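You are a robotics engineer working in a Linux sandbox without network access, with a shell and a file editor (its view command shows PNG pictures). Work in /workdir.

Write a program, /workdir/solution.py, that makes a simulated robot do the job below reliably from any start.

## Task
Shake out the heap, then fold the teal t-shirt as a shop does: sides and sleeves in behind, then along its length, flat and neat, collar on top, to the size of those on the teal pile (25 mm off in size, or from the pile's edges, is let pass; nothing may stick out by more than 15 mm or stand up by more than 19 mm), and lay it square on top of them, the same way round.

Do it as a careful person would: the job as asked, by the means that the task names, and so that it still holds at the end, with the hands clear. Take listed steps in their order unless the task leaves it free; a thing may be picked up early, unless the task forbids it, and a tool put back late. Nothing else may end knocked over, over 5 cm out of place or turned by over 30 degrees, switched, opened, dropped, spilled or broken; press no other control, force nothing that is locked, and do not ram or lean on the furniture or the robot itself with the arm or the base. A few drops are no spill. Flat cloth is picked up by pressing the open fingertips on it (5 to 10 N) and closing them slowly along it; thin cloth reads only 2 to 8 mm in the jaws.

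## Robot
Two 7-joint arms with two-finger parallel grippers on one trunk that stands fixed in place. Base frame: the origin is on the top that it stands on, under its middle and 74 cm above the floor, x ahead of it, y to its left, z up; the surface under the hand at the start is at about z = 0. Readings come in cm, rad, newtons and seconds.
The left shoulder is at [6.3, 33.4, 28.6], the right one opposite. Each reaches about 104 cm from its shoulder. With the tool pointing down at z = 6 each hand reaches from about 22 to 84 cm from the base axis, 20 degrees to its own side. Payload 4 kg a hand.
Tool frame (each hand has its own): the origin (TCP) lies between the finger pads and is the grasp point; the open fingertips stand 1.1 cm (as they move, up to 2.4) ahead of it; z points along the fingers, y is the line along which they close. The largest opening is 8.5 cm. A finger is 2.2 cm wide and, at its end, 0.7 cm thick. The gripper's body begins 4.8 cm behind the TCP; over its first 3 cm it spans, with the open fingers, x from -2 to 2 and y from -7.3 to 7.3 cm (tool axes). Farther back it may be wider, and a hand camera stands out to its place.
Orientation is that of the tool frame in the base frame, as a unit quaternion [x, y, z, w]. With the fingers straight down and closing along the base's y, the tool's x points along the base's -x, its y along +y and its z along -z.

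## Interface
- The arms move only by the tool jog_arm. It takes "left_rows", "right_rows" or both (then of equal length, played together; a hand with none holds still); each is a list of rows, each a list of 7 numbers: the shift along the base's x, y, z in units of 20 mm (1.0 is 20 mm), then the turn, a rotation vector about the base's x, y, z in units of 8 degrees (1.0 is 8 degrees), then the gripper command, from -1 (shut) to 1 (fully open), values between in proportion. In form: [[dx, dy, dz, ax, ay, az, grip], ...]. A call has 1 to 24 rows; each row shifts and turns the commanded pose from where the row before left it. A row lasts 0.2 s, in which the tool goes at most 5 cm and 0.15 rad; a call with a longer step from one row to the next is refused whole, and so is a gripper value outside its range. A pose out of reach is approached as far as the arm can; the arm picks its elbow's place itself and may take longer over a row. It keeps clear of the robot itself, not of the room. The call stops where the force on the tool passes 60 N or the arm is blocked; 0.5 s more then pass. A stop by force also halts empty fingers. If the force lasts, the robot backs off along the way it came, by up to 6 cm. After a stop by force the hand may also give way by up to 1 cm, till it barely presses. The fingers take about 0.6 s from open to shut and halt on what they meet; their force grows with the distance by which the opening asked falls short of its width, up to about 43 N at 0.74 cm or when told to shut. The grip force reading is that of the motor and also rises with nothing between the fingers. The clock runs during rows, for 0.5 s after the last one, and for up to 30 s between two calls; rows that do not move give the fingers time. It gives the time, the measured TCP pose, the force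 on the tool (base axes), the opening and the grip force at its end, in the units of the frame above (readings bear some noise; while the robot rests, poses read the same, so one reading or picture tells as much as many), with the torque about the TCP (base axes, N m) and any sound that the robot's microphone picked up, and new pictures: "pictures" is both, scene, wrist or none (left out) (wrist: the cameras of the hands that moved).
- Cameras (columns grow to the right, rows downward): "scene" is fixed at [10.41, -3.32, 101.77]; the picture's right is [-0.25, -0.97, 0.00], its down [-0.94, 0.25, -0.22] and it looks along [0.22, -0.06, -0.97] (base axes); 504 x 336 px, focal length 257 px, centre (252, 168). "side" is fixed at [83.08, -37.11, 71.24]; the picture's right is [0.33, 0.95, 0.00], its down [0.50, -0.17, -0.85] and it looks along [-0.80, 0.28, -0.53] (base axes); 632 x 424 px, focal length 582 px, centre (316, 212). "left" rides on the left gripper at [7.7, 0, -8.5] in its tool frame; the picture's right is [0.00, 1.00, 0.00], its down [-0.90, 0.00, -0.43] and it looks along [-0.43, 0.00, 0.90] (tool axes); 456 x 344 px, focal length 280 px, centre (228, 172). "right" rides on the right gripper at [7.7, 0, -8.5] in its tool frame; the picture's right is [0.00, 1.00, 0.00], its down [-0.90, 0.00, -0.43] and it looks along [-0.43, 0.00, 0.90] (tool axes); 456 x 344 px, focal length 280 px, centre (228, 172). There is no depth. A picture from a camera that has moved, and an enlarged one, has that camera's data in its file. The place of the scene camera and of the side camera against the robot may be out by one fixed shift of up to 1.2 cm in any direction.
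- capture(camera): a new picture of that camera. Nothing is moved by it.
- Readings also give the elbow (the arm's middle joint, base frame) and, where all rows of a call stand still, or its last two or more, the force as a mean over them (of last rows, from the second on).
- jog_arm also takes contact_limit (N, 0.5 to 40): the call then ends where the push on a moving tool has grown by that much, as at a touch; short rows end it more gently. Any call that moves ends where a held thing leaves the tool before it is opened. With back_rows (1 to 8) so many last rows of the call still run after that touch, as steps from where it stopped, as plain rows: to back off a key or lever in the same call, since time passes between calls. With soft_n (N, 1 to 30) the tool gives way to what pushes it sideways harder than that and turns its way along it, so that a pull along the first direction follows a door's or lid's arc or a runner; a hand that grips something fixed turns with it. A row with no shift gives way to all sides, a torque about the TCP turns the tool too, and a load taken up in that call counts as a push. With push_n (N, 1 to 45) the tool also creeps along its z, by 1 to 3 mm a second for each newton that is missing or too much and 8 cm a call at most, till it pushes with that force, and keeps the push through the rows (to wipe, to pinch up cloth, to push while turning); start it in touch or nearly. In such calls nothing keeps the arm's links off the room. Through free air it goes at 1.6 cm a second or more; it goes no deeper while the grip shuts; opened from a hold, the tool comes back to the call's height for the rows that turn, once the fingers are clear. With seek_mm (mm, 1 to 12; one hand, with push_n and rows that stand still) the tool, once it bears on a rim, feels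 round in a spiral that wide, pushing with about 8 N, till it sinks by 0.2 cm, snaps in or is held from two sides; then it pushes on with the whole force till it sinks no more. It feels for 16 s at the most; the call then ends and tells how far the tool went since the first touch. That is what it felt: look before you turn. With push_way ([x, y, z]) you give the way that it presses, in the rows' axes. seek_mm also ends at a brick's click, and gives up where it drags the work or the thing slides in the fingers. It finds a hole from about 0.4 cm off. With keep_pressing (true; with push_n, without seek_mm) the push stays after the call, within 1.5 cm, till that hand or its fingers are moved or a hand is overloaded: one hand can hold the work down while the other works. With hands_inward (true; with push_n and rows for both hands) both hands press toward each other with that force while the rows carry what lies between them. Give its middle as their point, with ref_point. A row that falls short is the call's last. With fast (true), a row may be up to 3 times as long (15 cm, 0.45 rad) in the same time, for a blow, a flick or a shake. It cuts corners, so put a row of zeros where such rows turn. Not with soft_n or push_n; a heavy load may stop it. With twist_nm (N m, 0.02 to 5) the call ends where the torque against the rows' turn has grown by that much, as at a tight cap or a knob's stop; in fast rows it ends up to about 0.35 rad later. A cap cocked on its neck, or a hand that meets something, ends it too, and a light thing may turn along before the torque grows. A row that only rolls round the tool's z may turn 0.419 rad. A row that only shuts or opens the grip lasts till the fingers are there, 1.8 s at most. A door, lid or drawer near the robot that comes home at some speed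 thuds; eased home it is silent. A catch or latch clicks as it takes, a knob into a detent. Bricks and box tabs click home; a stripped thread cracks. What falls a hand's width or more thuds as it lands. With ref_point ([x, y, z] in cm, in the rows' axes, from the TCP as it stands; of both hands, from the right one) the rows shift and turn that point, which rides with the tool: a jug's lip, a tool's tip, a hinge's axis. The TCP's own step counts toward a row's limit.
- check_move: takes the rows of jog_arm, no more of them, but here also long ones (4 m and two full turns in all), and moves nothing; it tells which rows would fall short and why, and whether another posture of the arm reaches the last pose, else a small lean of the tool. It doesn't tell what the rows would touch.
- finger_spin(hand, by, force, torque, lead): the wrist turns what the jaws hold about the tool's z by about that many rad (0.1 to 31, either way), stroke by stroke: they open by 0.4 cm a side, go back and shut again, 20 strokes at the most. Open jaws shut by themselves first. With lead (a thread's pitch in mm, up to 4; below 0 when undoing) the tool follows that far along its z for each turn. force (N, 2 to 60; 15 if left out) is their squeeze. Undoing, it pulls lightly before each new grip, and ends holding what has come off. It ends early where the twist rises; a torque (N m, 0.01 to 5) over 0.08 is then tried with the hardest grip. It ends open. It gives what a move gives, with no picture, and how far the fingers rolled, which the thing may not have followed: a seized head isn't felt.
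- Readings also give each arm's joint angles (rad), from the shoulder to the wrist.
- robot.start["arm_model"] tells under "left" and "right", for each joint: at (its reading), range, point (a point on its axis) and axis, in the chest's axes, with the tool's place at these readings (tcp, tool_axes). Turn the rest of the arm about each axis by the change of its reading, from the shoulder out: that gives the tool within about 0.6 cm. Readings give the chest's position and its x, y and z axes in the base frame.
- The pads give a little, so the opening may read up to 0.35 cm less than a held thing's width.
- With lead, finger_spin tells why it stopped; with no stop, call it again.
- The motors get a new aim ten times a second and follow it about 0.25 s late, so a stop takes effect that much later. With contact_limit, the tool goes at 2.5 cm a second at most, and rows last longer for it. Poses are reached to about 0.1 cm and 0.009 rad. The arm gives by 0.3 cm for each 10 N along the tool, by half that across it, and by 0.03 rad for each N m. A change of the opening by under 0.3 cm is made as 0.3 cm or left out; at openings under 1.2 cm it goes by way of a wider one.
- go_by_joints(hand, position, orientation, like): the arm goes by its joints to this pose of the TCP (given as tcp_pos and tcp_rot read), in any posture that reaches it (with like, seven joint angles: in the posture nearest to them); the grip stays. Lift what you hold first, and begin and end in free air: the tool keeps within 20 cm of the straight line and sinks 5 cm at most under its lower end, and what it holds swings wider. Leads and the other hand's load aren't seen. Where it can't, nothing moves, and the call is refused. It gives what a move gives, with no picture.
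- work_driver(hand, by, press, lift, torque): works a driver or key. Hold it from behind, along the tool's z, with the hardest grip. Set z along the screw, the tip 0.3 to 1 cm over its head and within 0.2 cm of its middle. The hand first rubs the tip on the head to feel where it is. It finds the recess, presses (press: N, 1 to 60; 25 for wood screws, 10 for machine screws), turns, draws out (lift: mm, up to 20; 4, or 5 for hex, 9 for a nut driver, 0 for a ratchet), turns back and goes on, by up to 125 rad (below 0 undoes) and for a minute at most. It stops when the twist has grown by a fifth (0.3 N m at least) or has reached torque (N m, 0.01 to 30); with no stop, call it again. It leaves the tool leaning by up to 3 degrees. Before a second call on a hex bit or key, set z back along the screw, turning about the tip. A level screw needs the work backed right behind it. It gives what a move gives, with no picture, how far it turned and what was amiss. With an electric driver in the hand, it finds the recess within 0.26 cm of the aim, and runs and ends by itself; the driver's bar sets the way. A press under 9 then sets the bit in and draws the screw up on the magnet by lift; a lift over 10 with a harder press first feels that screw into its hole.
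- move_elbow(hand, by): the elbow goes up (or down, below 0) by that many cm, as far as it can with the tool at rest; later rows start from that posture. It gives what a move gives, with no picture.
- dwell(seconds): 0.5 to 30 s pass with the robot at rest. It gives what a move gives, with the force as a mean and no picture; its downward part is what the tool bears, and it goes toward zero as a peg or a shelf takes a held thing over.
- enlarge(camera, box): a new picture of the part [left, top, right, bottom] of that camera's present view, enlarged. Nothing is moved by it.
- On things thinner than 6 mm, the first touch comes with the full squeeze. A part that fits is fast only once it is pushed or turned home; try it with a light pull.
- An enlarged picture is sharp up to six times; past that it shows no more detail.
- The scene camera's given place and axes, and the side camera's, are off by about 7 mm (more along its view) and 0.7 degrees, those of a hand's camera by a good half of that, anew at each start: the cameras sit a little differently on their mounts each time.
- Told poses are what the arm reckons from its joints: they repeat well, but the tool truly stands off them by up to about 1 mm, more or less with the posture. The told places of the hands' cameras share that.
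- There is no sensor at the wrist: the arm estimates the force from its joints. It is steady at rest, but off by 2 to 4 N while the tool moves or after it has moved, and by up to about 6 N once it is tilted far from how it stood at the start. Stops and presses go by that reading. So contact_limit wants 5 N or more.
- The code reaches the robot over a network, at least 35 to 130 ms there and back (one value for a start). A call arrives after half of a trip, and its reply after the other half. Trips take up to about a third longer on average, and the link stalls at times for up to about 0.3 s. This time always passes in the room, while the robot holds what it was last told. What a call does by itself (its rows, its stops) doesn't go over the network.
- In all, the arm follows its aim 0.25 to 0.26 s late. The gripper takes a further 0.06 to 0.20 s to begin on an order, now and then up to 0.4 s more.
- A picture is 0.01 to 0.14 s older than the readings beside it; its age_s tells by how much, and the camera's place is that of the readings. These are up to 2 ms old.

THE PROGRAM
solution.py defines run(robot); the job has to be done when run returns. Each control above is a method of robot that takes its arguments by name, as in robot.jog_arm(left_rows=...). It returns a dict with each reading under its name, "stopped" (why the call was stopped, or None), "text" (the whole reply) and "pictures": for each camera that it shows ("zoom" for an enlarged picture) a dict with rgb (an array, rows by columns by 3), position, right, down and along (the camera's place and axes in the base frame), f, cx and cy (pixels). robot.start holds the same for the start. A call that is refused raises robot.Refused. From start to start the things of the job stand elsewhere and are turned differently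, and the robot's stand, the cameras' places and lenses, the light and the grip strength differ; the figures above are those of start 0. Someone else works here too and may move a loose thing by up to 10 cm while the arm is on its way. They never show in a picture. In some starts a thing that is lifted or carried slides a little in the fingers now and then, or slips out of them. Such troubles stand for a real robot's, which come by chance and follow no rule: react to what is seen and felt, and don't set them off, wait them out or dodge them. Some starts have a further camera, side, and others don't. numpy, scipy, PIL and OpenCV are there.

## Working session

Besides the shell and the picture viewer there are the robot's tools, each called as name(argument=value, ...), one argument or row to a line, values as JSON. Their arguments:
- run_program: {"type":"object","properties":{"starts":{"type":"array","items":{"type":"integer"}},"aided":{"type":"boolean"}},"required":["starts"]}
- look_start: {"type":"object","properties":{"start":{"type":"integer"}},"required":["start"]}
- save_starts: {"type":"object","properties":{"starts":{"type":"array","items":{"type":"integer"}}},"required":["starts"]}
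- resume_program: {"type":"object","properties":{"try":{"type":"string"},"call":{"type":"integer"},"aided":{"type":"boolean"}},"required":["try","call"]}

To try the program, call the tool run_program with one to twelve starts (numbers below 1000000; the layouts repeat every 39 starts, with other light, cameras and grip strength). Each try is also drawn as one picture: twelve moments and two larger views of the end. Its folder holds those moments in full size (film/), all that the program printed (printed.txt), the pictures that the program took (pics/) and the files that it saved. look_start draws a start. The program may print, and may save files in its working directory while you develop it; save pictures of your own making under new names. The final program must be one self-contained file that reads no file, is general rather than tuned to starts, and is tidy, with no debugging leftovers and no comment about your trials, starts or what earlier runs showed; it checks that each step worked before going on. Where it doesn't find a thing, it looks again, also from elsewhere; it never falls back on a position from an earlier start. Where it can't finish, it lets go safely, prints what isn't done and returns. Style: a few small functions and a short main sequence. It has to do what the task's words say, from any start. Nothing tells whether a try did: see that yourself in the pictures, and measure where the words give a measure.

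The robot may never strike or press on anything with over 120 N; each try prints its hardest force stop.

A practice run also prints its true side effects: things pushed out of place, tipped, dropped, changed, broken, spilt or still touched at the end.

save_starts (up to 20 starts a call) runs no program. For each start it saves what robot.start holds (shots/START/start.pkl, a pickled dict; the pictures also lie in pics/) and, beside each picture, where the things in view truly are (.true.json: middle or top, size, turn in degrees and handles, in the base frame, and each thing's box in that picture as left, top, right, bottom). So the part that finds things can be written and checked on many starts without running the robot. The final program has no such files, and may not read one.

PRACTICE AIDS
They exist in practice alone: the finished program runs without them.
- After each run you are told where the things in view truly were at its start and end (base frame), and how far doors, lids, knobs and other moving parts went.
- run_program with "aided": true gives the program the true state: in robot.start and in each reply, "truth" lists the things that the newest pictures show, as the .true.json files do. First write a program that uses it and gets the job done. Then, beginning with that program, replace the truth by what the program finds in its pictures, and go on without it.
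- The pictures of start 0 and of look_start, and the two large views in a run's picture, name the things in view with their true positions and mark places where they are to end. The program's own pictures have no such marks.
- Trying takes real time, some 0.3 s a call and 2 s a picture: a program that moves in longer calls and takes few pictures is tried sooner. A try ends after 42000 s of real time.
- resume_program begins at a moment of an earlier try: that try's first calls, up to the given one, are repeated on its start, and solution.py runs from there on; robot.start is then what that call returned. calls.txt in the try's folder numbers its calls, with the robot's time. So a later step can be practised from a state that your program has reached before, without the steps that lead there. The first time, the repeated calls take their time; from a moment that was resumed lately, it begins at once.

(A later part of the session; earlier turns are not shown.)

```bash
cd /workdir; cat src/core.py
```

```text
"""Shake out a heaped t-shirt, fold it like those on the pile and lay it on top of them.

Lengths are in cm and headings in degrees from the base's x. Places on the shirt are (u, v): u runs
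from the collar's points to the hem and v from the middle to the side.
"""
from types import SimpleNamespace

import cv2
import numpy as np
from scipy import ndimage, optimize
from scipy.spatial.transform import Rotation

HANDS = ("left", "right")
SIDE = {"left": 1, "right": -1}
UP = np.array([0.0, 0.0, 1.0])
PITCH, ROLL = (1, 0, 0), (0, 1, 0)
CELL = 0.3
CORNER = np.array([0.0, -90.0])

LENGTH, HALF_HEM = 67.5, 22.7
COLLAR = [(2.0, -9.7), (0.0, -7.7), (1.7, -4.5), (2.2, 0.0), (1.7, 4.5), (0.0, 7.7), (2.0, 9.7)]
SLEEVE = [(28.2, -25.5), (29.8, -29.6), (18.5, -35.2), (16.5, -34.8), (6.8, -20.8), (4.5, -15.5)]


class Trouble(Exception):
    """A step did not work."""


# ---------------------------------------------------------------- geometry

def unit(v):
    return np.asarray(v, float) / (np.linalg.norm(v) + 1e-12)


def way(heading):
    return np.array([np.cos(np.radians(heading)), np.sin(np.radians(heading)), 0.0])


def bearing(v):
    return np.degrees(np.arctan2(v[1], v[0]))


def at_height(p, z=0.0):
    return np.array([p[0], p[1], z], float)


def tool(fingers, camera):
    """Tool orientation from the way the fingers point and the side that the camera is on."""
    z = unit(fingers)
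    y = unit(np.cross(z, camera))
    return Rotation.from_matrix(np.column_stack([np.cross(y, z), y, z]))


def posture(hand, p, rot):
    """Joint angles that reach a pose with the elbow on top."""
    side, axes, upper, fore = SIDE[hand], rot.as_matrix(), 42.08, 31.44
    wrist = np.asarray(p, float) - 30.95 * axes[:, 2] - [6.0, 33.0 * side, 28.57]
    d, swing = np.linalg.norm(wrist), np.arctan2(wrist[1], wrist[0])
    q4 = np.arccos(np.clip((d * d - upper ** 2 - fore ** 2) / (2 * upper * fore), -1, 1))
    q2 = np.arccos(wrist[2] / d) - np.arctan2(fore * np.sin(q4), upper + fore * np.cos(q4))
    m = Rotation.from_euler("ZY", [swing, q2 + q4]).as_matrix().T @ axes * [-1, -1, 1]
    q5, q6, q7 = np.arctan2(m[1, 2], m[0, 2]), np.arccos(np.clip(m[2, 2], -1, 1)), np.arctan2(m[2, 1], -m[2, 0])
    if abs(q5) > 2.2:
        q5, q6, q7 = q5 - np.pi * np.sign(q5), -q6, q7 - np.pi * np.sign(q7)
    return np.array([-side * swing, q2, 0.0, q4, side * q5, q6, side * q7])


def aim(hand, p, rot, about=None):
    """The orientation nearest to rot that the arm can hold at p, tilted about the given tool axis if that will do.

    rot may be the camera's heading, for fingers that point down.
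    """
    rot = rot if isinstance(rot, Rotation) else tool(-UP, way(rot))
    outward = np.cross(unit([p[0] - 6.0, p[1] - 33.0 * SIDE[hand], 0.0]), UP)
    tilts = [(rot.apply(about), t) for t in sorted(range(-84, 85, 3), key=abs) if about]
    tilts += [(outward, t) for t in sorted(range(-60, 125, 3), key=abs)]
    best = (-np.inf, None)
    for axis, tilt in tilts:
        tilted = Rotation.from_rotvec(axis * np.radians(tilt)) * rot
        q = posture(hand, p, tilted)
        room = min(2.44 - q[3], q[3] - 0.52, 1.92 - abs(q[5]), q[1] + 0.8)
        if room >= 0:
            return tilted
        best = max(best, (room, tilted), key=lambda b: b[0])
    return best[1]


def pitched(heading, camera, pitch):
    """Fingers down and then turned toward heading by pitch."""
    return Rotation.from_rotvec(-np.radians(pitch) * way(heading + 90)) * tool(-UP, way(camera))


def by_tips(hand, p, rot, about=PITCH):
    """The pose that puts the shut fingertips at p."""
    rot = aim(hand, p + 2.4 * UP, rot, about)
    return p - rot.apply([0, 0, 2.4]), rot


def view_pose(eye, target, top=(1.0, 0.0, 0.0)):
    """Tool pose that puts a hand camera at eye, looking at target."""
    along = unit(np.subtract(target, eye))
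    rot = tool(along, top) * Rotation.from_euler("y", 25.5, degrees=True)
    return np.asarray(eye, float) - rot.apply([7.7, 0.0, -8.5]), rot


def meeting_point(lines):
    """The point nearest to lines given as (point, direction)."""
    across = [np.eye(3) - np.outer(unit(d), unit(d)) for _, d in lines]
    return np.linalg.solve(sum(across), sum(a @ p for a, (p, _) in zip(across, lines)))


# ---------------------------------------------------------------- seeing

def colours(pic):
    """Masks of the cloth, print included, and of the print's yellow, and the brightness."""
    r, g, b = cv2.split(cv2.GaussianBlur(np.asarray(pic["rgb"], np.float32), (0, 0), 0.9) + 1.5)
    teal = (r < 0.70 * g) & (b > 0.72 * g) & (b < 1.5 * g)
    teal = ndimage.binary_opening(teal)
    cloth = ndimage.binary_fill_holes(teal)
    return cloth, cloth & (r > 1.25 * b) & (g > 1.15 * b), g


def rays(pic, cols, rows):
    a, b = (np.asarray(cols) + 0.5 - pic["cx"]) / pic["f"], (np.asarray(rows) + 0.5 - pic["cy"]) / pic["f"]
    return np.multiply.outer(a, pic["right"]) + np.multiply.outer(b, pic["down"]) + pic["along"]


def largest(mask):
    labels, count = ndimage.label(mask)
    return labels == 1 + np.argmax(np.bincount(labels.ravel())[1:]) if count else mask


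class Plan:
    """A picture redrawn as seen from straight above, true for what lies at height z."""

    def __init__(self, pic, z=0.5):
        self.eye = np.asarray(pic["position"], float)
        x, y = np.meshgrid(CORNER[0] + CELL * np.arange(310), CORNER[1] + CELL * np.arange(560), indexing="ij")
        self.xyz = np.stack([x, y, np.full_like(x, z)], -1)
        d = self.xyz - self.eye
        depth = np.maximum(d @ pic["along"], 1e-3)
        cols, rows = (np.float32(pic[c] - 0.5 + pic["f"] * (d @ pic[axis]) / depth) for c, axis in (("cx", "right"), ("cy", "down")))
        cloth, yellow, light = (cv2.remap(np.float32(m), cols, rows, cv2.INTER_LINEAR) for m in colours(pic))
        self.cloth, self.yellow, self.light = cloth > 0.5, yellow > 0.5, light
        self.seen = light > 0

    def keep(self, mask):
        """Take only the largest piece of cloth within mask for the shirt."""
        self.seen &= mask | ~self.cloth
        self.cloth = largest(self.cloth & mask)
        self.yellow &= self.cloth
        if self.cloth.sum() * CELL ** 2 < 150:
            raise Trouble("the shirt is not in sight")
        return self

    def keep_pile(self):
        """Take only the piece of cloth that is most like a rectangle with the print on it."""
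        labels, _ = ndimage.label(self.cloth)
        printed = np.nonzero(np.bincount(labels[self.yellow], minlength=1) * CELL ** 2 > 25)[0]
        fill = {k: (labels == k).sum() / np.prod(cv2.minAreaRect(np.argwhere(labels == k))[1]) for k in printed}
        if max(fill.values(), default=0) < 0.88:
            raise Trouble("the pile is not in sight")
        return self.keep(labels == max(fill, key=fill.get))

    def inside(self, box, margin):
        d = self.xyz - box.middle
        return ((abs(d @ way(box.heading)) < box.length / 2 + margin)
                & (abs(d @ way(box.heading + 90)) < box.width / 2 + margin))

    def sample(self, image, points):
        cells = (np.asarray(points)[..., :2] - CORNER) / CELL
        return ndimage.map_coordinates(image, np.moveaxis(cells, -1, 0), order=1, output=float)

    def rim(self):
        return self.xyz[self.cloth & ~ndimage.binary_erosion(self.cloth)]

    def edge(self, start, direction):
        """Where the cloth ends on the way from a point on it."""
        line = start + np.outer(np.arange(0, 90, 0.1), direction)
        return line[np.argmax(self.sample(np.float32(self.cloth), line) < 0.5)]

    def fit(self, outline, headings):
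        """Where a part of the shirt's outline lies best: origin, heading of u and how well, up to 1."""
        outline = np.asarray(outline, float)
        run = np.r_[0, np.cumsum(np.linalg.norm(np.diff(outline, axis=0), axis=1))]
        points = np.column_stack([np.interp(np.linspace(0, run[-1], int(run[-1] / 0.7)), run, c) for c in outline.T])
        inward = np.gradient(points, axis=0) @ [[0, -1], [1, 0]] / 0.7
        depth = CELL * (ndimage.distance_transform_edt(self.cloth) - ndimage.distance_transform_edt(~self.cloth))
        depth = ndimage.gaussian_filter(depth, 1)

        def score(origins, heading):
            axes = np.array([way(heading), way(heading + 90)])[:, :2]
            on, within = (self.sample(depth, origins[..., None, :2] + (points + s * inward) @ axes) for s in (0, 1))
            return (np.clip(2 * (within - on), 0, 1) / (1 + (on / 0.7) ** 2)).mean(-1)

        rim, found = self.rim(), []
        for heading in headings:
            origins = np.concatenate([rim - p @ [way(heading), way(heading + 90)] for p in points[7::16]])
            scores = score(origins, heading)
            found.append((scores.max(), np.r_[origins[scores.argmax(), :2], heading]))
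        first = max(found, key=lambda f: f[0])[1]
        best = optimize.minimize(lambda p: -score(p[:2], p[2]), first, method="Nelder-Mead",
                                 options={"initial_simplex": first + np.vstack([np.zeros(3), np.diag([0.5, 0.5, 2])]), "xatol": 0.05, "fatol": 1e-3})
        return at_height(best.x), best.x[2], -best.fun


def lowest_ray(pic, holder):
    """The line of sight to the lowest tip of the cloth that hangs from holder."""
    cloth = colours(pic)[0]
    rows, cols = np.nonzero(cloth)
    d, to_holder = rays(pic, cols, rows), at_height(holder - pic["position"])
    points = d * (to_holder @ to_holder / np.maximum(d @ to_holder, 1e-6))[:, None]
    cloth[rows, cols] = np.linalg.norm(points[:, :2] - to_holder[:2], axis=1) < 24
    hanging = largest(cloth)[rows, cols]
    if hanging.sum() < 300:
        raise Trouble("no cloth hangs from the hand")
    points = points[hanging]
    return np.asarray(pic["position"], float), points[points[:, 2] < points[:, 2].min() + 0.7].mean(0) - 0.4 * UP


def box_round(plan):
    """The smallest rectangle round the cloth; its heading points from the collar past the print."""
    middle, size, turn = cv2.minAreaRect(np.float32(plan.xyz[plan.cloth][:, :2]))
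    middle, heading = at_height(middle), turn + (90 if size[1] > size[0] else 0)
    if plan.yellow.any() and (plan.xyz[plan.yellow].mean(0) - middle) @ way(heading) < 0:
        heading += 180
    return SimpleNamespace(middle=middle, heading=bearing(way(heading)), length=max(size), width=min(size))


def table_end(plan, axis, span):
    """Where the bright table top gives way to the floor, going forward (axis 0) or right (axis 1)."""
    across = plan.xyz[..., 1 - axis]
    light = np.where(plan.seen & ~plan.cloth & (across > span[0]) & (across < span[1]), plan.light, np.nan)
    known = np.isfinite(light).sum(1 - axis) > 20
    places = plan.xyz[..., axis].mean(1 - axis)[known]
    profile = np.nanmedian(np.compress(known, light, axis), 1 - axis)
    drop = np.gradient(ndimage.gaussian_filter1d(profile, 2)) * (1 if axis else -1)
    return places[np.argmax(np.where(abs(places) > 45, drop, 0))]
```

```bash
cd /workdir; cat src/arms.py
```

```text
# ---------------------------------------------------------------- moving

def grip_for(opening):
    return opening / 4.25 - 1


def tip_ahead(opening):
    """How far the fingertips stand ahead of the TCP."""
    return 1.1 + 1.3 * np.sqrt(1 - (opening / 8.5) ** 2)


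class Arms:
    """The two arms. A leg of a move maps hands to (place, orientation or camera heading, grip)."""

    def __init__(self, robot):
        self.robot, self.state = robot, robot.start
        self.grip = {hand: 1.0 for hand in HANDS}
        self.wish = {hand: self.rot(hand) for hand in HANDS}

    def pos(self, hand):
        return np.array(self.state[hand + "_tcp_pos"], float)

    def rot(self, hand):
        return Rotation.from_quat(self.state[hand + "_tcp_rot"])

    def go(self, hand, p, rot):
        self.wish[hand], rot = rot, aim(hand, p, rot)
        self.state = self.robot.go_by_joints(hand=hand, position=[float(c) for c in p], orientation=rot.as_quat().tolist(),
                                             like=posture(hand, p, rot).tolist())

    def jog(self, rows, may_stop=False, **options):
        self.state = self.robot.jog_arm(**{hand + "_rows": np.array(r, float).tolist() for hand, r in rows.items()}, **options)
        self.grip.update({hand: r[-1][6] for hand, r in rows.items()})
        if self.state["stopped"] and not may_stop:
            raise Trouble(self.state["stopped"])

    def move(self, *legs, step=4.5, **options):
        hands = [hand for hand in HANDS if any(hand in leg for leg in legs)]
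        now = {hand: (self.pos(hand), self.rot(hand), self.grip[hand]) for hand in hands}
        rows = {hand: [] for hand in hands}
        for leg in legs:
            changes, count = {}, 1
            for hand in hands:
                before = (now[hand][0], self.wish[hand], now[hand][2])
                p, self.wish[hand], grip = (*leg.get(hand, ()), *before[len(leg.get(hand, ())):])
                rot = aim(hand, p, self.wish[hand])
                shift, turn = np.subtract(p, now[hand][0]), (rot * now[hand][1].inv()).as_rotvec(degrees=True)
                changes[hand], now[hand] = np.r_[shift / 2, turn / 8], (np.asarray(p, float), rot, grip)
                count = max(count, int(np.ceil(max(np.linalg.norm(shift) / step, np.linalg.norm(turn) / 8))))
            for hand in hands:
                rows[hand] += [[*changes[hand] / count, now[hand][2]]] * count
        for first in range(0, len(rows[hands[0]]), 24):
            self.jog({hand: rows[hand][first:first + 24] for hand in hands}, **options)
        for hand in hands:
            if np.linalg.norm(self.pos(hand) - now[hand][0]) > 2.5:
                note("SHORT", hand=hand, want=now[hand][0])
                raise Trouble(f"the {hand} hand did not get to its place")

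    def set_grip(self, hands, grip):
        self.jog({hand: [[0] * 6 + [grip]] for hand in hands}, may_stop=True)

    def squeeze(self, hands):
        """Shut anew where the fingers have halted on the cloth's bulk."""
        for opening in (0.5, 1.0, 0.5):
            weak = [hand for hand in hands if self.state[hand + "_grasp_force"] < 16]
            if weak:
                self.jog({hand: [[0] * 6 + [grip] for grip in (grip_for(opening), -1)] for hand in weak}, may_stop=True)
                note("regrip", opening=opening)

    def feel_height(self, hand, p):
        """The height of what lies under p, by touch."""
        self.move({hand: (at_height(p, 14), 0, -1)})
        self.jog({hand: [[0, 0, -0.25, 0, 0, 0, -1]] * 24}, may_stop=True, contact_limit=6)
        height = self.pos(hand)[2] - tip_ahead(0)
        self.move({hand: (at_height(p, 20),)})
        return height

    def picture(self, hand):
        return self.robot.capture(camera=hand)["pictures"][hand]

    def look(self, hand, eye, target, top=(1.0, 0.0, 0.0), grip=1.0):
        self.move({hand: (*view_pose(eye, target, top), grip)})
        return self.picture(hand)

    def check_hold(self, hands):
        for hand in hands:
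            if self.state[hand + "_width"] < 0.1:
                raise Trouble(f"the {hand} hand holds no cloth")

    def pinch(self, targets, opening=5.0, level=0.3, creep=np.zeros(3)):
        """Press the open fingertips on the cloth at each hand's (place, orientation) and draw them together.

        The hands shift by creep as they shut.
        """
        poses = {hand: by_tips(hand, at_height(p, level + tip_ahead(opening) - 2.0), rot, ROLL) for hand, (p, rot) in targets.items()}
        self.move({hand: (p + 7 * UP, rot, grip_for(opening)) for hand, (p, rot) in poses.items()})
        self.move(poses, step=2.5)
        gaps = np.r_[np.linspace(opening, 0.75, 1 + int((opening - 0.75) / 0.8)), 0]
        rows = [[*creep * (before - gap) / opening / 2, 0, 0, 0, grip_for(gap)] for before, gap in zip(gaps, gaps[1:])]
        self.jog({hand: rows for hand in targets}, push_n=7, push_way=[0, 0, -1])
        self.squeeze(targets)

    def take(self, targets, least=None, inward=np.zeros(3), opening=5.0, **options):
        """Pinch, and again a little farther in where the jaws hold less than least."""
        for _ in range(3):
            self.pinch(targets, opening, **options)
            note("took", widths=[self.state[hand + "_width"] for hand in HANDS])
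            targets = {hand: (p + inward, rot) for hand, (p, rot) in targets.items()
                       if self.state[hand + "_width"] < (least or {}).get(hand, 0.1)}
            if not targets:
                return
            opening += 1.0
            self.set_grip(targets, grip_for(opening))
            self.move({hand: (self.pos(hand) + 5 * UP,) for hand in targets})
        raise Trouble("the fingers do not get hold of all layers")

    def release(self, hands, sweep=np.zeros(3), opening=3.5, rise=16):
        """Let go; with sweep, the fingers lay the held edge over that way as they leave."""
        self.set_grip(hands, grip_for(opening))
        aside = {hand: self.pos(hand) + sweep for hand in hands}
        self.move({hand: (aside[hand],) for hand in hands}, {hand: (aside[hand] + 6 * UP,) for hand in hands},
                  {hand: (aside[hand] + rise * UP + 0.4 * rise * way(0),) for hand in hands}, step=2.5)

    def shake(self, hands, times):
        self.jog({hand: [[0, 0, dz, 0, 0, 0, -1] for dz in (-3.5, 0, 3.5, 0) * times] for hand in hands}, fast=True)
        self.check_hold(hands)

    def stretch(self, most):
        """Draw the right hand away until the cloth between the hands is taut, then ease it."""
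        self.jog({"right": [[0, -0.5, 0, 0, 0, 0, -1]] * most}, may_stop=True, contact_limit=5)
        self.check_hold(HANDS)
        return self.pos("right")[1] + 1.0
```

```bash
cd /workdir; cat src/main.py
```

```text
# ---------------------------------------------------------------- looking round

def find_pile(arms):
    """The pile's rectangle, the height of its top and the table's far end."""
    for x, y in ((38, 26), (46, 8), (34, 44), (50, 26)):
        try:
            middle = box_round(Plan(arms.look("left", [x, y, 70], [x - 2, y, 0]), 3.0).keep_pile()).middle
            break
        except Trouble:
            continue
    else:
        raise Trouble("no pile of folded shirts is in sight")
    top = arms.feel_height("left", middle)
    pic = arms.look("left", at_height(middle, 58) + [2, 0, 0], middle - [6, 0, 0])
    pile = box_round(Plan(pic, top - 0.7).keep_pile())
    pile.top, pile.far = top, table_end(Plan(pic, 0.0), 0, (pile.middle[1] - 45, pile.middle[1] - 20))
    pile.hem_y = pile.middle[1] - 23
    return pile


def see_shirt(pic, pile, z=0.5):
    plan = Plan(pic, z)
    pile_seen = SimpleNamespace(**vars(pile))
    pile_seen.middle = pile.middle + (pile.middle - at_height(plan.eye)) * 0.5 * pile.top / (plan.eye[2] - pile.top)
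    return plan.keep(~plan.inside(pile_seen, 1.5))


def overview(arms, pile):
    y = pile.hem_y - 33
    arms.move({"left": ([42, pile.middle[1] + 6, 38], 0, 1), "right": ([44, min(y, -25), 38], 0, -1)})
    plan = see_shirt(arms.look("right", [39, y, 73], [37, y, 0], grip=-1), pile)
    arms.go("right", [46, -40, 36], -20)
    return plan


def find_tip(arms, pile, middle):
    """A place just inside the end of cloth that sticks out farthest from the heap, and the way that it points."""
    eye = np.array([max(middle[0], 34), middle[1], 55])
    plan = see_shirt(arms.look("right", eye, at_height(middle) - [3, 0, 0], at_height(eye) - [6, -33, 0]), pile, 1.0)
    middle, rim = plan.xyz[plan.cloth].mean(0), plan.rim()
    reach = np.linalg.norm(rim - middle, axis=1)
    tip = rim[np.linalg.norm(rim - rim[reach.argmax()], axis=1) < 1.5].mean(0)
    out = unit(tip - middle)
    return tip - 2.8 * out, bearing(out)


def facing(hand, p, heading):
    """Of heading and its opposite, the one that puts the camera on the side away from the arm's base."""
    outward = bearing(np.subtract(p, [6, 33 * SIDE[hand], 0]))
    return outward + (heading - outward + 90) % 180 - 90


def find_collar(plan, shoulders=((3.5, -13), (3.5, 13))):
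    """The middle of the collar's points, the way to the hem and the way to the far side."""
    origin, heading, score = plan.fit([shoulders[0], *COLLAR, shoulders[1]], range(66, 115, 3))
    note("collar", neck=origin + 2.2 * way(heading), heading=heading, score=score, yellow=plan.yellow.sum() * CELL ** 2)
    if score < 0.55:
        raise Trouble("the collar does not lie open")
    return origin, way(heading), way(heading - 90)


# ---------------------------------------------------------------- shaking out

def level_hand(heading):
    return tool(way(heading), -UP)


def lift_heap(arms, pile):
    plan = overview(arms, pile)
    arms.go("left", [58, 40, 27], level_hand(-100))
    p, heading = find_tip(arms, pile, plan.xyz[plan.cloth].mean(0))
    arms.take({"right": (p, facing("right", p, heading))}, inward=-1.5 * way(heading))
    arms.move({"right": (at_height(p, 20),)}, {"right": ([44, -8, 60], 30)}, {"right": ([45, -8, 99], 30)})
    arms.shake(["right"], 1)


def catch_lowest(arms):
    """Take the hanging cloth's lowest tip with the left hand; gives the hanging length."""
    holder, ahead = arms.pos("right"), way(-88)
    for _ in range(3):
        arms.move({"left": ([59, 16, 27], level_hand(-115), 1)})
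        first = lowest_ray(arms.picture("left"), holder)
        arms.move({"left": (sum(first) - 17 * ahead + 1.8 * UP, level_hand(-88))})
        tip = meeting_point([first, lowest_ray(arms.picture("left"), holder)])
        note("tip", first=sum(first), tip=tip)
        if np.linalg.norm(tip - sum(first)) < 14:
            arms.move({"left": (tip - 9 * ahead + 2 * UP,)}, {"left": (tip + 0.5 * ahead + 2 * UP,)}, step=3)
            arms.set_grip(["left"], -1)
            arms.squeeze(["left"])
            if arms.state["left_width"] > 0.1:
                return np.linalg.norm(holder - tip)
            arms.move({"left": (tip - 15 * ahead, level_hand(-88), 1)})
    raise Trouble("the lowest tip was not caught")


def lay_diagonal(arms, pile, length):
    """Shake the shirt between both hands, lay it down toward the robot and free the right hand."""
    x0, left = min(55, pile.far - 10), pile.hem_y - 1
    x1, right = max(22, x0 - 30), left - min(68, length - 7)

    def both(x, z):
        return {"left": ([x, left, z], 70), "right": ([x, right, z], 0)}

    arms.move({"right": ([44, (right - 8) / 2, 80], 10), "left": ([46, left, 42], tool([0.4, -0.8, -1], way(80)))}, both(x0, 54))
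    arms.shake(HANDS, 1)
    arms.move(both(x0 - 1, 44), both(x1, 13))
    arms.set_grip(["right"], 0.2)
    arms.move({"right": ([x1 + 6, right + 4, 30], -10, 1)})
    return see_shirt(arms.look("right", [x0 - 3, right + 26, 54], [x0 - 9, right + 26, 0]), pile)


def along_y(left, right, camera=-90, rise=0.0):
    """Legs for two hands that hold a line of the shirt across the robot."""
    return lambda x, z: {"left": ([x, left, z + rise], camera), "right": ([x, right, z], -90)}


def take_shoulder(arms, pile, plan):
    """With the hem's corner in the left hand, take the shoulder on the same side and lift both."""
    origin, heading, score = plan.fit(SLEEVE, range(90, 181, 3))
    note("diagonal", neck=origin + 2.2 * way(heading), heading=heading, score=score, yellow=plan.yellow.sum() * CELL ** 2)
    if score < 0.55:
        raise Trouble("no sleeve lies open")
    p, left = origin + 8.8 * way(heading) + 21 * way(heading - 90), pile.hem_y - 1
    arms.take({"right": (p, heading - 180)})
    arms.move({"right": (p + [-3, -6, 18], heading - 190), "left": ([33, left, 26], 70)}, along_y(left, left - 54, 70, 1.5)(44, 59))
    return along_y(left, arms.stretch(9), 70, 1.5)


def draw_over_edge(arms, pile, both, x):
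    """Shake the shirt by the held line and draw it over the table's far edge, so that it lies flat with that line at x."""
    arms.move(both(46, 58))
    arms.shake(HANDS, 1)
    arms.move(both(pile.far + 8, 54), both(pile.far + 9, 27), both(pile.far - 11, 20), both(x + 3, 7), both(x, 3.5))
    arms.release(HANDS)
    return overview(arms, pile)


def take_far_line(arms, pile, plan, half):
    """Pinch the flat shirt at the shoulder and the hem, half from its middle, and lift that line."""
    origin, u, far = find_collar(plan, ((4.3, -15), (3.5, 13)))
    side = plan.edge(plan.edge(origin + 30 * u + 5 * far, u) - 8 * u, far)
    half = min(half, pile.far - 4 - max(origin[0], side[0] - HALF_HEM))
    on_line = side - (HALF_HEM + 0.3 - half) * far
    shoulder = origin + (0.42 * half) * u + half * far
    u = unit(on_line - shoulder)
    hem = plan.edge(on_line - 8 * u, u) - 2.5 * u
    note("line", side=side, shoulder=shoulder, hem=hem, length=np.linalg.norm(hem - shoulder))
    if not 50 < np.linalg.norm(hem - shoulder) < 63:
        raise Trouble("the shirt does not lie flat")
    arms.take({"left": (hem, bearing(-u)), "right": (shoulder, bearing(-u))}, {"left": 0.22}, -1.5 * u)
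    length, left = (arms.pos("left") - arms.pos("right")) @ u, pile.hem_y - 2.5
    slack = along_y(left, left - length + 1)
    arms.move(slack((shoulder[0] + hem[0]) / 2 - 6, 20), slack(48, 57))
    return along_y(left, left - length - 2)


# ---------------------------------------------------------------- folding

def sleeve_end(plan, pile, origin, u, far):
    """The place to pinch the far sleeve: just inside its tip, or short of the table's edge."""
    cloth = plan.xyz[plan.cloth]
    cloth = cloth[(cloth[:, 0] < pile.far - 2.5) & ((cloth - origin) @ u < 34)]
    along, out = (cloth - origin) @ u, (cloth - origin) @ far
    tip = along[out > out.max() - 1.5]
    return origin + min(tip.min() + 2.5, tip.mean()) * u + (out.max() - (V.side_in + 0.4 if np.ptp(tip) < 9 else 1.3)) * far


def fold_far_side(arms, pile, plan):
    origin, u, far = find_collar(plan, ((4.3, -15), (3.0, 12)))
    near = [plan.edge(origin + d * u, -far) for d in (9, 59)]
    corner = plan.edge(plan.edge(origin + 40 * u + 14 * far, u) - V.side_end * u, far)
    grips = {"right": sleeve_end(plan, pile, origin, u, far), "left": corner - V.side_in * far}
    note("half", near=[(n - origin) @ far for n in near], grips=[[(p - origin) @ u, (p - origin) @ far] for p in grips.values()])
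    heading = bearing(near[1] - near[0]) - 90
    far = way(heading)
    arms.take({hand: (p, heading - 90) for hand, p in grips.items()}, inward=-0.7 * far, opening=V.side_open)
    beyond = {hand: (p - near[0]) @ far - V.width for hand, p in grips.items()}

    def both(turn):
        leg = {}
        for hand, p in grips.items():
            r = beyond[hand] - (V.side_open / 2 + 1.5) * turn / 180
            shift = (r * np.cos(np.radians(turn)) - beyond[hand]) * far
            z = 3.2 + (V.side_z - 3.2) * turn / 180 + 0.8 * max(r, 4) * np.sin(np.radians(turn))
            leg[hand] = (at_height(p + shift, z), pitched(heading, heading - 90, V.lean * turn / 180))
        return leg

    arms.move(*[both(turn) for turn in range(30, 181, 30)], step=3.5)
    arms.release(HANDS, -V.sweep * far, V.side_let)
    return overview(arms, pile)


def fold_length(arms, pile, plan):
    """Take the strip's hem, draw the strip up to the pile and lay the hem on the shoulders."""
    origin, u, far = find_collar(plan)
    sides = {d: [plan.edge(origin + d * u + 6 * far * (s > 0), s * far) for s in (1, -1)] for d in (8, 14, 22, 54, 62)}
    note("strip", widths=[np.linalg.norm(a - b) for a, b in sides.values()], mids=[((a + b) / 2 - origin) @ far for a, b in sides.values()])
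    low, half = np.mean(sides[62], 0), np.linalg.norm(np.subtract(*sides[62])) / 2 - V.hem_in
    u = unit(low - np.mean(sides[8], 0))
    far = way(bearing(u) - 90)
    ends = {hand: plan.edge(low - SIDE[hand] * (half - 1) * far, u) - SIDE[hand] * far for hand in HANDS}
    note("hem", ends=[(p - origin) @ u for p in ends.values()])
    grips = {hand: (p - (V.hem_bite - V.hem_open / 2) * u, pitched(bearing(-u), bearing(far), V.hem_tilt)) for hand, p in ends.items()}
    arms.move({hand: (p + 16 * UP, rot) for hand, (p, rot) in grips.items()})
    arms.take(grips, dict.fromkeys(HANDS, 0.22), -0.5 * u, V.hem_open, level=0.6, creep=-V.hem_creep * V.hem_open / 2 * u)
    peek("hemgrip", HANDS)
    y = min(pile.middle[1] - 52, -16)
    x = min(42, pile.far - 17)

    def both(middle, z, heading=-90, pitch=0):
        return {hand: by_tips(hand, at_height(middle, z) - SIDE[hand] * (half + 0.3) * way(heading + 90), pitched(heading, heading + 90, pitch)) for hand in HANDS}

    arms.move(both([x, low[1] + 8], 12.5), both([x + 1, y + 46], 29.5, pitch=-15))
    arms.move(both([x + 1, y + 35], 27.5), both([x, y + 26], 23.5), both([x, y + 18], 18.5), step=3.5)
    origin, u, far = find_collar(see_shirt(arms.picture("right"), pile, 0.7), ((3.0, -12), (3.0, 12)))
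    last = origin + (V.hem_at + V.hem_bite) * u
    arms.move(both(last + 4 * u, 9.5, bearing(-u), -8), both(last, V.hem_z, bearing(-u), -V.hem_lean), step=3)
    peek("hem", ("right",))
    arms.release(HANDS, -V.hem_sweep * u, V.hem_let, rise=7)
    arms.move({"right": ([46, -48, 24], 0, 1), "left": ([38, y + 16, 24], 0, 1)})
    return look_at_packet(arms, pile, origin + 18 * u, bearing(u))


def look_at_packet(arms, pile, middle, heading):
    """The folded shirt's rectangle on the table; its heading, near the given one, runs from the collar to the fold."""
    plan = see_shirt(arms.look("left", at_height(middle, 50) + [2, 0, 0], middle - [4, 0, 0]), pile, 1.3)
    box = box_round(plan)
    if way(box.heading) @ way(heading) < 0:
        box.heading = bearing(-way(box.heading))
    note("packet", box=box)
    box.plan = plan
    return box


def slide_beside_pile(arms, pile, box):
    """Press on the folded shirt with both hands and slide it round to lie beside the pile, the same way round."""
    goal = pile.middle - (pile.width / 2 + box.width / 2 + V.gap) * way(pile.heading + 90)
    for _ in range(3):
        turn = pile.heading - box.heading
        note("slide", off=goal - box.middle, turn=turn)
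        if abs(turn) < 4 and np.linalg.norm(goal - box.middle) < 1.8:
            break

        def both(share, z):
            middle, heading = box.middle + share * (goal - box.middle), box.heading + share * turn
            middle[1] -= min(4, abs(turn) / 15) * np.sin(np.pi * share)
            return {hand: (at_height(middle + along * way(heading) + SIDE[hand] * V.press_half * way(heading + 90), z), heading - 90, 1)
                    for hand, along in (("left", 9.5), ("right", -3.5))}

        arms.move({"left": both(0, 16)["left"]}, both(0, 12))
        arms.move(both(0, 2.4), step=2.5)
        arms.move(both(0, 2.4), both(0, 2.4), *[both(share, 2.4) for share in np.linspace(0.125, 1, 8)], step=V.press_step, push_n=V.press, push_way=[0, 0, -1])
        arms.move(both(1, 12), {"right": ([44, min(goal[1] - 32, -35), 24], -30), "left": ([44, goal[1] + 6, 24], 0)})
        box = look_at_packet(arms, pile, goal, pile.heading)
        if not (33 < box.length < 42 and 25 < box.width < 33):
            raise Trouble("the folded shirt has lost its shape")
    return box


def turn_onto_pile(arms, pile, box):
    """Take the folded shirt by its outer side and turn it over onto the pile like a page."""
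    u, v, n = way(box.heading), way(box.heading + 90), way(pile.heading + 90)
    far_hand = "left" if np.hypot(pile.middle[0] + 8, 80 - pile.middle[1]) < 76 else "right"
    along = {hand: box.length / 2 - V.fold_in if hand == far_hand else V.collar_in - box.length / 2 for hand in HANDS}
    edges = {hand: box.plan.edge(box.middle + a * u, -v) for hand, a in along.items()}
    widths = {hand: (box.plan.edge(box.middle + a * u, v) - edges[hand]) @ v for hand, a in along.items()}
    note("edges", far_hand=far_hand, widths=list(widths.values()), edges=[(e - box.middle) @ v for e in edges.values()])
    grips = {hand: (p + (V.bite - V.opening / 2) * v, pitched(box.heading + 90, box.heading, V.tilt)) for hand, p in edges.items()}
    arms.move({hand: (at_height(p, 18), rot) for hand, (p, rot) in grips.items()})
    arms.take(grips, dict.fromkeys(HANDS, 0.3), 0.5 * v, V.opening, level=1.1, creep=V.creep * V.opening / 2 * v)
    peek("grip", HANDS)
    start = {hand: at_height(arms.pos(hand) + arms.rot(hand).apply([0, 0, 2.4])) for hand in HANDS}
    end = {hand: pile.middle + (a + np.sign(a) * V.taut) * way(pile.heading) + (widths[hand] / 2 - V.bite + V.over) * n for hand, a in along.items()}

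    def both(turn, beyond=0.0, above=0.0):
        share, rise = (1 - np.cos(np.radians(turn))) / 2, abs(np.sin(np.radians(turn))) ** 0.7
        share -= 0.05 * np.sin(np.radians(turn))
        leg = {}
        for hand in HANDS:
            p = start[hand] + share * (end[hand] - start[hand]) + beyond * n
            p[2] = 1 + (pile.top + V.low - 1) * turn / 180 + (V.apex - 3.5) * rise + above
            rot = aim(hand, p + 2.4 * UP, pitched(pile.heading + 90, pile.heading, V.tilt - (V.tilt + V.put_lean) * turn / 180), PITCH)
            leg[hand] = by_tips(hand, p + 1.2 * max(0, rot.apply(UP) @ n) * turn / 180 * UP, rot)
        return leg

    arms.move(*[both(turn) for turn in (15, 35, 60, 90)], step=V.roll_step)
    peek("roll")
    arms.move(*[both(turn) for turn in (115, 135, 155, 170, 180)], step=V.roll_step)
    peek("put", ("side", *HANDS))
    arms.set_grip(HANDS, grip_for(V.put_open))
    arms.move(both(180, V.put_sweep), both(180, V.put_sweep, 6), both(180, -3, 18), step=2.5)


def pat_down(arms, pile, gap=1.2):
    """Pat the folds along both sides and the far end with the open fingertips."""
    e, n, z = way(pile.heading), way(pile.heading + 90), pile.top + tip_ahead(8.5) + gap
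    legs = []
    spots = [(x, 12, 90) for x in (-9, -4.8, 7.5, 11.7)] + [(16, 9, 0)]
    for x, half, camera in spots:
        def both(h):
            return {hand: (at_height(pile.middle + x * e + SIDE[hand] * half * n, z + h), pile.heading + camera, 1) for hand in HANDS}
        if not legs:
            arms.move(both(14))
        legs += [both(6), both(0), both(0), both(6)]
    arms.move(*legs, step=3)
    arms.move(both(16))


def do_job(robot):
    arms = Arms(robot)
    arms.go("right", [45, -50, 45], 0)
    arms.go("left", [44, 12, 48], -20)
    pile = find_pile(arms)
    note("pile", pile=pile)
    lift_heap(arms, pile)
    length = catch_lowest(arms)
    note("caught", length=length)
    plan = lay_diagonal(arms, pile, length)
    near = np.clip(pile.far - 52, 15, 22)
    plan = draw_over_edge(arms, pile, take_shoulder(arms, pile, plan), near)
    if plan.yellow.sum() * CELL ** 2 < 20:
        plan = draw_over_edge(arms, pile, take_far_line(arms, pile, plan, 20.2), near)
    plan = draw_over_edge(arms, pile, take_far_line(arms, pile, plan, 14.3), near)
    plan = fold_far_side(arms, pile, plan)
    box = fold_length(arms, pile, plan)
    box = slide_beside_pile(arms, pile, box)
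    turn_onto_pile(arms, pile, box)
    inspect(arms, pile, "end")
```

```bash
cd /workdir; cat src/dev.py src/ident.py src/plan.py; cat tools/fake.py
```

```text
# ================================================================ development only
import sys, time, pickle
V = SimpleNamespace()
def L(*a):
    with open("log.txt", "a") as f: print(*a, file=f)
def fmt(x):
    if isinstance(x, SimpleNamespace): return "{" + " ".join(f"{k}={fmt(v)}" for k, v in vars(x).items()) + "}"
    try: return str(np.round(np.asarray(x, float), 2 if np.ndim(x) == 0 else 1).tolist())
    except Exception: return str(x)
def note(tag, **k):
    L("##", tag, " ".join(f"{a}={fmt(b)}" for a, b in k.items()))
    if tag == "pile":
        L("## true", [(t["centre"], t["yaw"]) for t in SPY.piles or []])
class Spy:
    def __init__(s, robot):
        s.r = robot; s.start = robot.start; s.Refused = robot.Refused; s.n = 0; s.t0 = time.time(); s.truth = None; s.piles = None; s.tag = None; s.last = robot.start
    def __getattr__(s, name):
        def call(**k):
            fr, st = sys._getframe(1), []
            while fr and fr.f_code.co_name not in ("run", "do_job"):
                st.append(fr.f_code.co_name); fr = fr.f_back
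            st = [x for x in st[::-1] if x not in ("jog", "picture")]
            r = getattr(s.r, name)(**k); s.n += 1
            T = r.get("truth") or []
            for t in T:
                if t["name"] == "teal t-shirt": s.truth = t
            P = [t for t in T if t["name"].startswith("folded")]
            if P: s.piles = P
            if name in ("capture", "enlarge"):
                tag = (s.tag or "-".join(st[:2])) + "_" + k["camera"]
                pic = r["pictures"]["zoom" if name == "enlarge" else k["camera"]]
                t = s.truth
                L(f"{s.n} PIC {tag}", *([t["own_corners"], "neck", t["neck"], "open", t["lies_open"], "top", t["top_z"], "box", t["corners"]] if t else []))
            else:
                s.last = r
                L(f"{s.n} {'/'.join(st)} t={r['t']} real={time.time()-s.t0:.0f}", *[f"| {r[h+'_tcp_pos']} F{r[h+'_force']} w{r[h+'_width']}/{r[h+'_grasp_force']}" for h in HANDS], "STOP " + r["stopped"] if r.get("stopped") else "")
            return r
        return call
def peek(tag, cams=("scene", "side")):
    SPY.tag = tag
    for c in cams:
        try: SPY.capture(camera=c)
        except SPY.Refused: pass
    SPY.tag = None
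def inspect(arms, pile, tag):
    m = pile.middle
    arms.move({"right": ([42, -25, 35], 10, 1), "left": ([42, m[1] + 4, 35], 0, 1)})
    for i, dx in enumerate((-4, 8)):
        SPY.tag = f"{tag}{i}"; arms.look("left", [m[0] + dx, m[1], 50], [m[0] - 6 + dx / 3, m[1], 0])
    peek(tag, ("side",))
    arms.move({"right": ([m[0] + 2, m[1] - 44, 26], tool([0, 0.5, -1], [0, -1, 0]))})
    SPY.tag = tag + "low"; arms.look("right", [m[0] + 2, m[1] - 46, 11], [m[0], m[1], 2], [0, 0, -1]); SPY.tag = None
    arms.move({"right": ([42, -25, 35], -20, 1)})
def run(robot):
    global SPY
    SPY = Spy(robot); sid = ident(robot)
    vars(V).update(DEFAULT); vars(V).update(PLAN.get(sid, {})); L("start", sid, vars(V))
    try: (globals().get("test_job") or do_job)(SPY)
    except Trouble as e:
        L("TROUBLE", e); print("trouble", e); peek("trouble")
TAB = {0: [45.85, 3.22, 42.8, -45.82], 1: [43.41, 15.15, 43.07, -16.12], 2: [36.86, 39.98, 37.59, 1.73], 3: [43.07, 33.29, 36.89, -7.21], 4: [43.82, 13.88, 49.22, -23.18], 5: [49.42, 37.08, 45.38, -7.46], 6: [42.96, 43.7, 45.31, -8.19], 7: [41.95, 18.85, 43.34, -15.34], 8: [45.74, 4.85, 39.75, -23.18], 9: [54.08, 5.15, 47.2, -26.95], 10: [54.32, 1.07, 42.46, -49.26], 11: [45.81, -3.98, 42.53, -46.04], 12: [43.65, 14.51, 43.44, -15.19], 13: [54.33, -2.36, 51.03, -52.29], 14: [45.88, -2.32, 44.43, -46.37], 15: [39.38, 23.8, 37.31, -4.86], 16: [40.93, 20.89, 48.79, -24.1], 17: [42.51, 17.5, 48.9, -23.66], 18: [53.99, 5.89, 41.99, -40.49], 19: [44.72, 43.97, 37.62, -0.09], 20: [36.62, 8.64, 39.6, -23.52], 21: [45.56, -6.23, 48.21, -48.0], 22: [45.79, -4.6, 42.93, -54.49], 23: [54.35, 0.28, 45.16, -43.51], 24: [44.61, 11.06, 36.22, -28.39], 25: [45.74, 4.62, 47.58, -39.05], 26: [40.21, 36.51, 37.62, -1.16], 27: [45.91, -2.25, 38.53, -49.43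], 28: [53.94, 6.87, 36.43, -28.15], 29: [45.34, 7.81, 45.01, -30.49], 30: [44.05, 13.21, 41.05, -20.75], 31: [54.22, 4.1, 36.91, -27.52], 32: [42.21, 18.1, 41.51, -19.69], 33: [42.32, 17.95, 48.9, -23.71], 34: [45.65, 5.14, 48.44, -45.26], 35: [44.32, 12.06, 52.16, -40.94], 36: [45.34, 7.88, 33.53, -31.49], 37: [43.29, 15.58, 43.01, -16.27], 38: [45.95, 0.2, 40.59, -43.33]}
def ident(robot):
    s = robot.start; v = np.array(s["left_tcp_pos"][:2] + s["right_tcp_pos"][:2])
    return min(TAB, key=lambda i: np.linalg.norm(v - TAB[i]))
DEFAULT = dict(width=27.0, lean=25, sweep=6.5, side_open=4.0, side_in=1.7, side_end=2.3, side_z=3.7, side_let=2.0,
               hem_in=2.0, hem_open=5.0, hem_bite=4.0, hem_tilt=8, hem_creep=1.0, hem_at=5.0, hem_z=1.8, hem_lean=25, hem_sweep=7.0, hem_let=2.0,
               gap=3.5, press=6, press_half=10.5, press_step=2.0,
               fold_in=3.7, collar_in=8.7, bite=4.2, opening=5.5, tilt=8, creep=1.0, taut=0.3, over=0.0, apex=16, low=1.8, put_lean=25, roll_step=2.5, put_open=2.5, put_sweep=6.5)
PLAN = {}
"""kinematic dry run with schematic pictures: checks that code runs, poses have margin and arms keep apart"""
import sys,pickle,numpy as np,os,json,glob,cv2
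sys.path.insert(0,'/workdir/tools'); from common import project
from scipy.spatial.transform import Rotation as Rot
os.makedirs('/tmp/dry',exist_ok=True)
src=open('/workdir/solution.py').read()
LIM = np.array([3.05, 2.19, 3.05, 2.53, 3.05, 2.04, 3.05])
def layout(sid):
    T={'p':dict(centre={8:[50,37],25:[42.4,35]}.get(sid),yaw=88)}
    for f in glob.glob(f'/workdir/shots/{sid}/pics/*.true.json'):
        for t in json.load(open(f))['things']:
            if t['name']=='teal t-shirt': T['s']=t
            elif t['name'].startswith('folded') and t['centre'][2]>2: T['p']=t
    return T
def balls(h,p,R):
    q=G['posture'](h,p,R); s=G['SIDE'][h]; M=R.as_matrix(); p=np.array(p); S=np.array([6,33*s,28.57]); az=-s*q[0]
    E=S+42.08*np.array([np.sin(q[1])*np.cos(az),np.sin(q[1])*np.sin(az),np.cos(q[1])]); W=p-30.95*M[:,2]
    o=[(a+(b-a)*t,r) for a,b,r in ((S*[1,1,0],S,4.6),(S,E,5.5),(E,W,4.8),(W,p-8*M[:,2],4.6)) for t in np.linspace(0,1,10)]
    o+=[(p+M@[7.7,0,-9.5],3),(p,1.5),(p+M@[0,4.5,-6],2.5),(p+M@[0,-4.5,-6],2.5)]
    return np.array([x[0] for x in o]),np.array([x[1] for x in o])
def stack():
    fr,st=sys._getframe(1),[]
    while fr: st.append(fr.f_code.co_name); fr=fr.f_back
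    return st
TOP=[(2,-9.7),(0,-7.7),(1.7,-4.5),(2.2,0),(1.7,4.5),(0,7.7),(2,9.7)]
HALF=[(6.8,20.8),(17.3,36),(29.8,29.6),(28.4,24.3),(67.5,22.7)]
MIR=lambda l:[(u,-v) for u,v in l[::-1]]
STAGES=('lay_diagonal','draw_over_edge','fold_far_side','fold_length','turn_onto_pile')
class R:
    dry=1
    class Refused(Exception): pass
    def __init__(s,sid):
        s.start=pickle.load(open(f'/workdir/shots/{sid}/start.pkl','rb')); s.s=dict(s.start); s.t=0; s.bad={}; T=layout(sid)
        s.p=np.array(T['p']['centre'][:2]); s.yaw=T['p']['yaw']-90; s.far=57+5*np.ceil((s.p[0]-37.5)/5)
        s.heap=np.array(T['s']['centre'][:2]); s.tip=np.array(T['s']['own_corners'][2][:2]); s.rel={}; s.stage='heap'; s.drags=0; s.O=None
    def out(s): s.s=dict(s.s,t=round(s.t,1)); return s.s
    def flag(s,k,v,info):
        st=[x for x in stack() if x not in('flag','chk','jog_arm','call','jog','move','go_by_joints')]; i=max(i for i,x in enumerate(st) if x in('do_job','test_job')); k=('/'.join(st[:i][::-1][:3]),k)
        if k not in s.bad or v<s.bad[k][0]: s.bad[k]=(round(float(v),2),info)
    def chk(s):
        B={}
        for h in ('left','right'):
            p,R=s.s[h+'_tcp_pos'],Rot.from_quat(s.s[h+'_tcp_rot']); q=G['posture'](h,p,R); m=min((LIM-abs(q)).min(),q[3]-0.3); s.s[h+'_joint angles']=q.tolist()
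            if s.t>7 and not m>0.03: s.flag('lim '+h,m if m==m else -9,(np.round(p).tolist(),np.round(q,1).tolist()))
            if s.t>7 and q[1]<-0.25 and s.s[h+'_width']==0.4 and 'overview' not in stack(): s.flag('q2 '+h,q[1],np.round(p).tolist())
            B[h]=balls(h,p,R); c,r=B[h]; g=(np.hypot(c[:,0],c[:,1])-r-np.where(c[:,2]<8,7,3)).min()
            if s.t>7 and g<3: s.flag('pole '+h,g,np.round(p).tolist())
            g=(np.linalg.norm(c[30:,None]-c[:10],axis=2)-r[30:,None]-r[:10]).min()
            if g<3: s.flag('base '+h,g,np.round(p).tolist())
            g=(c[30:41,2]-r[30:41]).min()
            if g<1: s.flag('table '+h,g,np.round(p).tolist())
        g=(np.linalg.norm(B['left'][0][:,None]-B['right'][0],axis=2)-B['left'][1][:,None]-B['right'][1]); ij=np.unravel_index(g.argmin(),g.shape); g=g.min()
        if g<3 and s.t>7: s.flag('arms',g,[np.round(s.s[h+'_tcp_pos']).tolist() for h in B]+[int(i) for i in ij])
    def go_by_joints(s,hand,position,orientation,like=None):
        s.s=dict(s.s); s.s[hand+'_tcp_pos']=position; s.s[hand+'_tcp_rot']=orientation; s.t+=4; s.chk(); return s.out()
    def jog_arm(s,**k):
        s.s=dict(s.s); n=max(len(k.get(h+'_rows') or []) for h in ('left','right')); assert 0<n<=24
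        if 'contact_limit' in k: n=n*5//9
        for i in range(n):
            for h in ('left','right'):
                rows=k.get(h+'_rows')
                if not rows: continue
                r=np.array(rows[i]); f=3 if k.get('fast') else 1
                assert np.linalg.norm(r[:3])*2<=5*f and np.radians(np.linalg.norm(r[3:6])*8)<=0.15*f and -1<=r[6]<=1,r
                s.s[h+'_tcp_pos']=(np.array(s.s[h+'_tcp_pos'])+2*r[:3]).round(3).tolist()
                s.s[h+'_tcp_rot']=(Rot.from_rotvec(np.radians(8*r[3:6]))*Rot.from_quat(s.s[h+'_tcp_rot'])).as_quat().tolist()
                if s.s[h+'_width']<=0.4 and r[6]>-0.9 and 'set_grip' in stack():
                    st=stack(); p=np.array(s.s[h+'_tcp_pos'][:2])
                    for name in STAGES:
                        if name in st: s.stage=name; s.rel[h]=p; s.drags+=(name=='draw_over_edge' and h=='right'); break
                s.s[h+'_width']=max(0.4,(r[6]+1)*4.25); s.s[h+'_grasp_force']=30
            s.chk()
        s.t+=0.5+0.2*n; return s.out()
    def capture(s,camera):
        if camera not in('left','right'): return dict(s.out(),pictures={camera:None})
        R_=Rot.from_quat(s.s[camera+'_tcp_rot']); p=np.array(s.s[camera+'_tcp_pos'])
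        c=dict(position=p+R_.apply([7.7,0,-8.5]),right=R_.apply([0,1,0]),down=R_.apply([-0.9023,0,-0.4311]),along=R_.apply([-0.4311,0,0.9023]),f=280,cx=228,cy=172)
        im=np.full((344,456,3),(70,55,30),np.uint8); way=G['way']; TEAL=(40,125,130); YEL=(220,190,70)
        def poly(P,col):
            P=np.array(P,float); P=np.concatenate([a+(b-a)*np.linspace(0,1,20)[:,None] for a,b in zip(P,np.roll(P,-1,0))]); P=P[(P-c['position'])@c['along']>2]
            if len(P)>2: cv2.fillPoly(im,[np.int32(np.clip(project(c,P),-4000,4000)*8-4)],col,shift=3)
        def shirt(O,h,out,z,up=0):
            f=lambda l:[np.minimum(np.r_[O[:2],z]+u*way(h)+v*way(h+90),[s.far+1,99,99]) for u,v in l]
            poly(f(out),TEAL)
            if up: poly(f([(24,-8),(28.5,-8),(28.5,8),(24,8)]),YEL)
        poly([(-10,s.p[1]-97,0),(s.far,s.p[1]-97,0),(s.far,s.p[1]+25,0),(-10,s.p[1]+25,0)],(190,190,180))
        shirt(s.p-18.6*way(s.yaw)[:2],s.yaw,TOP+[(4,14.3),(37.2,14.3),(37.2,-14.3),(4,-14.3)],3.9,1)
        L=np.array(s.s['right_tcp_pos']); st=stack(); rect=lambda l:TOP+[(4,13.5),(l,13.5),(l,-13.5),(4,-13.5)]
        if 'catch_lowest' in st: poly([L,L+[9,0,-40],L+[6,0,-62],L+[4,3,-71],L+[-8,0,-55],L+[-7,0,-30]],TEAL)
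        elif s.stage=='heap':
            a=G['bearing'](s.tip-s.heap); poly([np.r_[s.tip,0]]+[np.r_[s.heap,0]+11*way(a+t) for t in range(30,340,20)],TEAL)
        elif s.stage=='lay_diagonal': shirt(s.rel['right']+[19,9],137,TOP+HALF+MIR(HALF),0.3)
        elif s.stage=='draw_over_edge' and s.drags<3: shirt(s.rel['right']+[19,-8.8],91,TOP+[(6.8,21),(67.5,22.7)]+MIR(HALF),0.3,s.drags==2)
        elif s.stage=='draw_over_edge': s.O=s.rel['right']+[13,-6]; shirt(s.O,90,TOP+[(4,13.5),(67.5,13.5)]+MIR(HALF),0.3)
        elif s.stage=='fold_far_side' and 'overview' in st: shirt(s.O,90,rect(67.5),0.3)
        elif s.stage=='fold_far_side': s.O=L[:2]+[-15.5,-20.5]; shirt(s.O,82,rect(36),0.3)
        elif s.stage=='fold_length' and 'slide_beside_pile' in st: shirt(s.p-32*way(s.yaw+90)[:2]-18*way(s.yaw)[:2],s.yaw+1,rect(36.5),1.3)
        elif s.stage=='fold_length': shirt(s.O,82,rect(36.5),1.3)
        else: shirt(s.p-18.3*way(s.yaw)[:2],s.yaw,rect(36.5),6,1)
        return dict(s.out(),pictures={camera:dict(c,rgb=im)})
    def dwell(s,seconds): s.t+=seconds; return s.out()
os.chdir('/tmp/dry')
for sid in map(int,sys.argv[1:]):
    open('log.txt','w'); G={}; exec(src,G); r=R(sid); G['run'](r); print('start',sid,'time',round(r.t),r.stage)
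    for k,v in r.bad.items(): print('   ',k,v)
```

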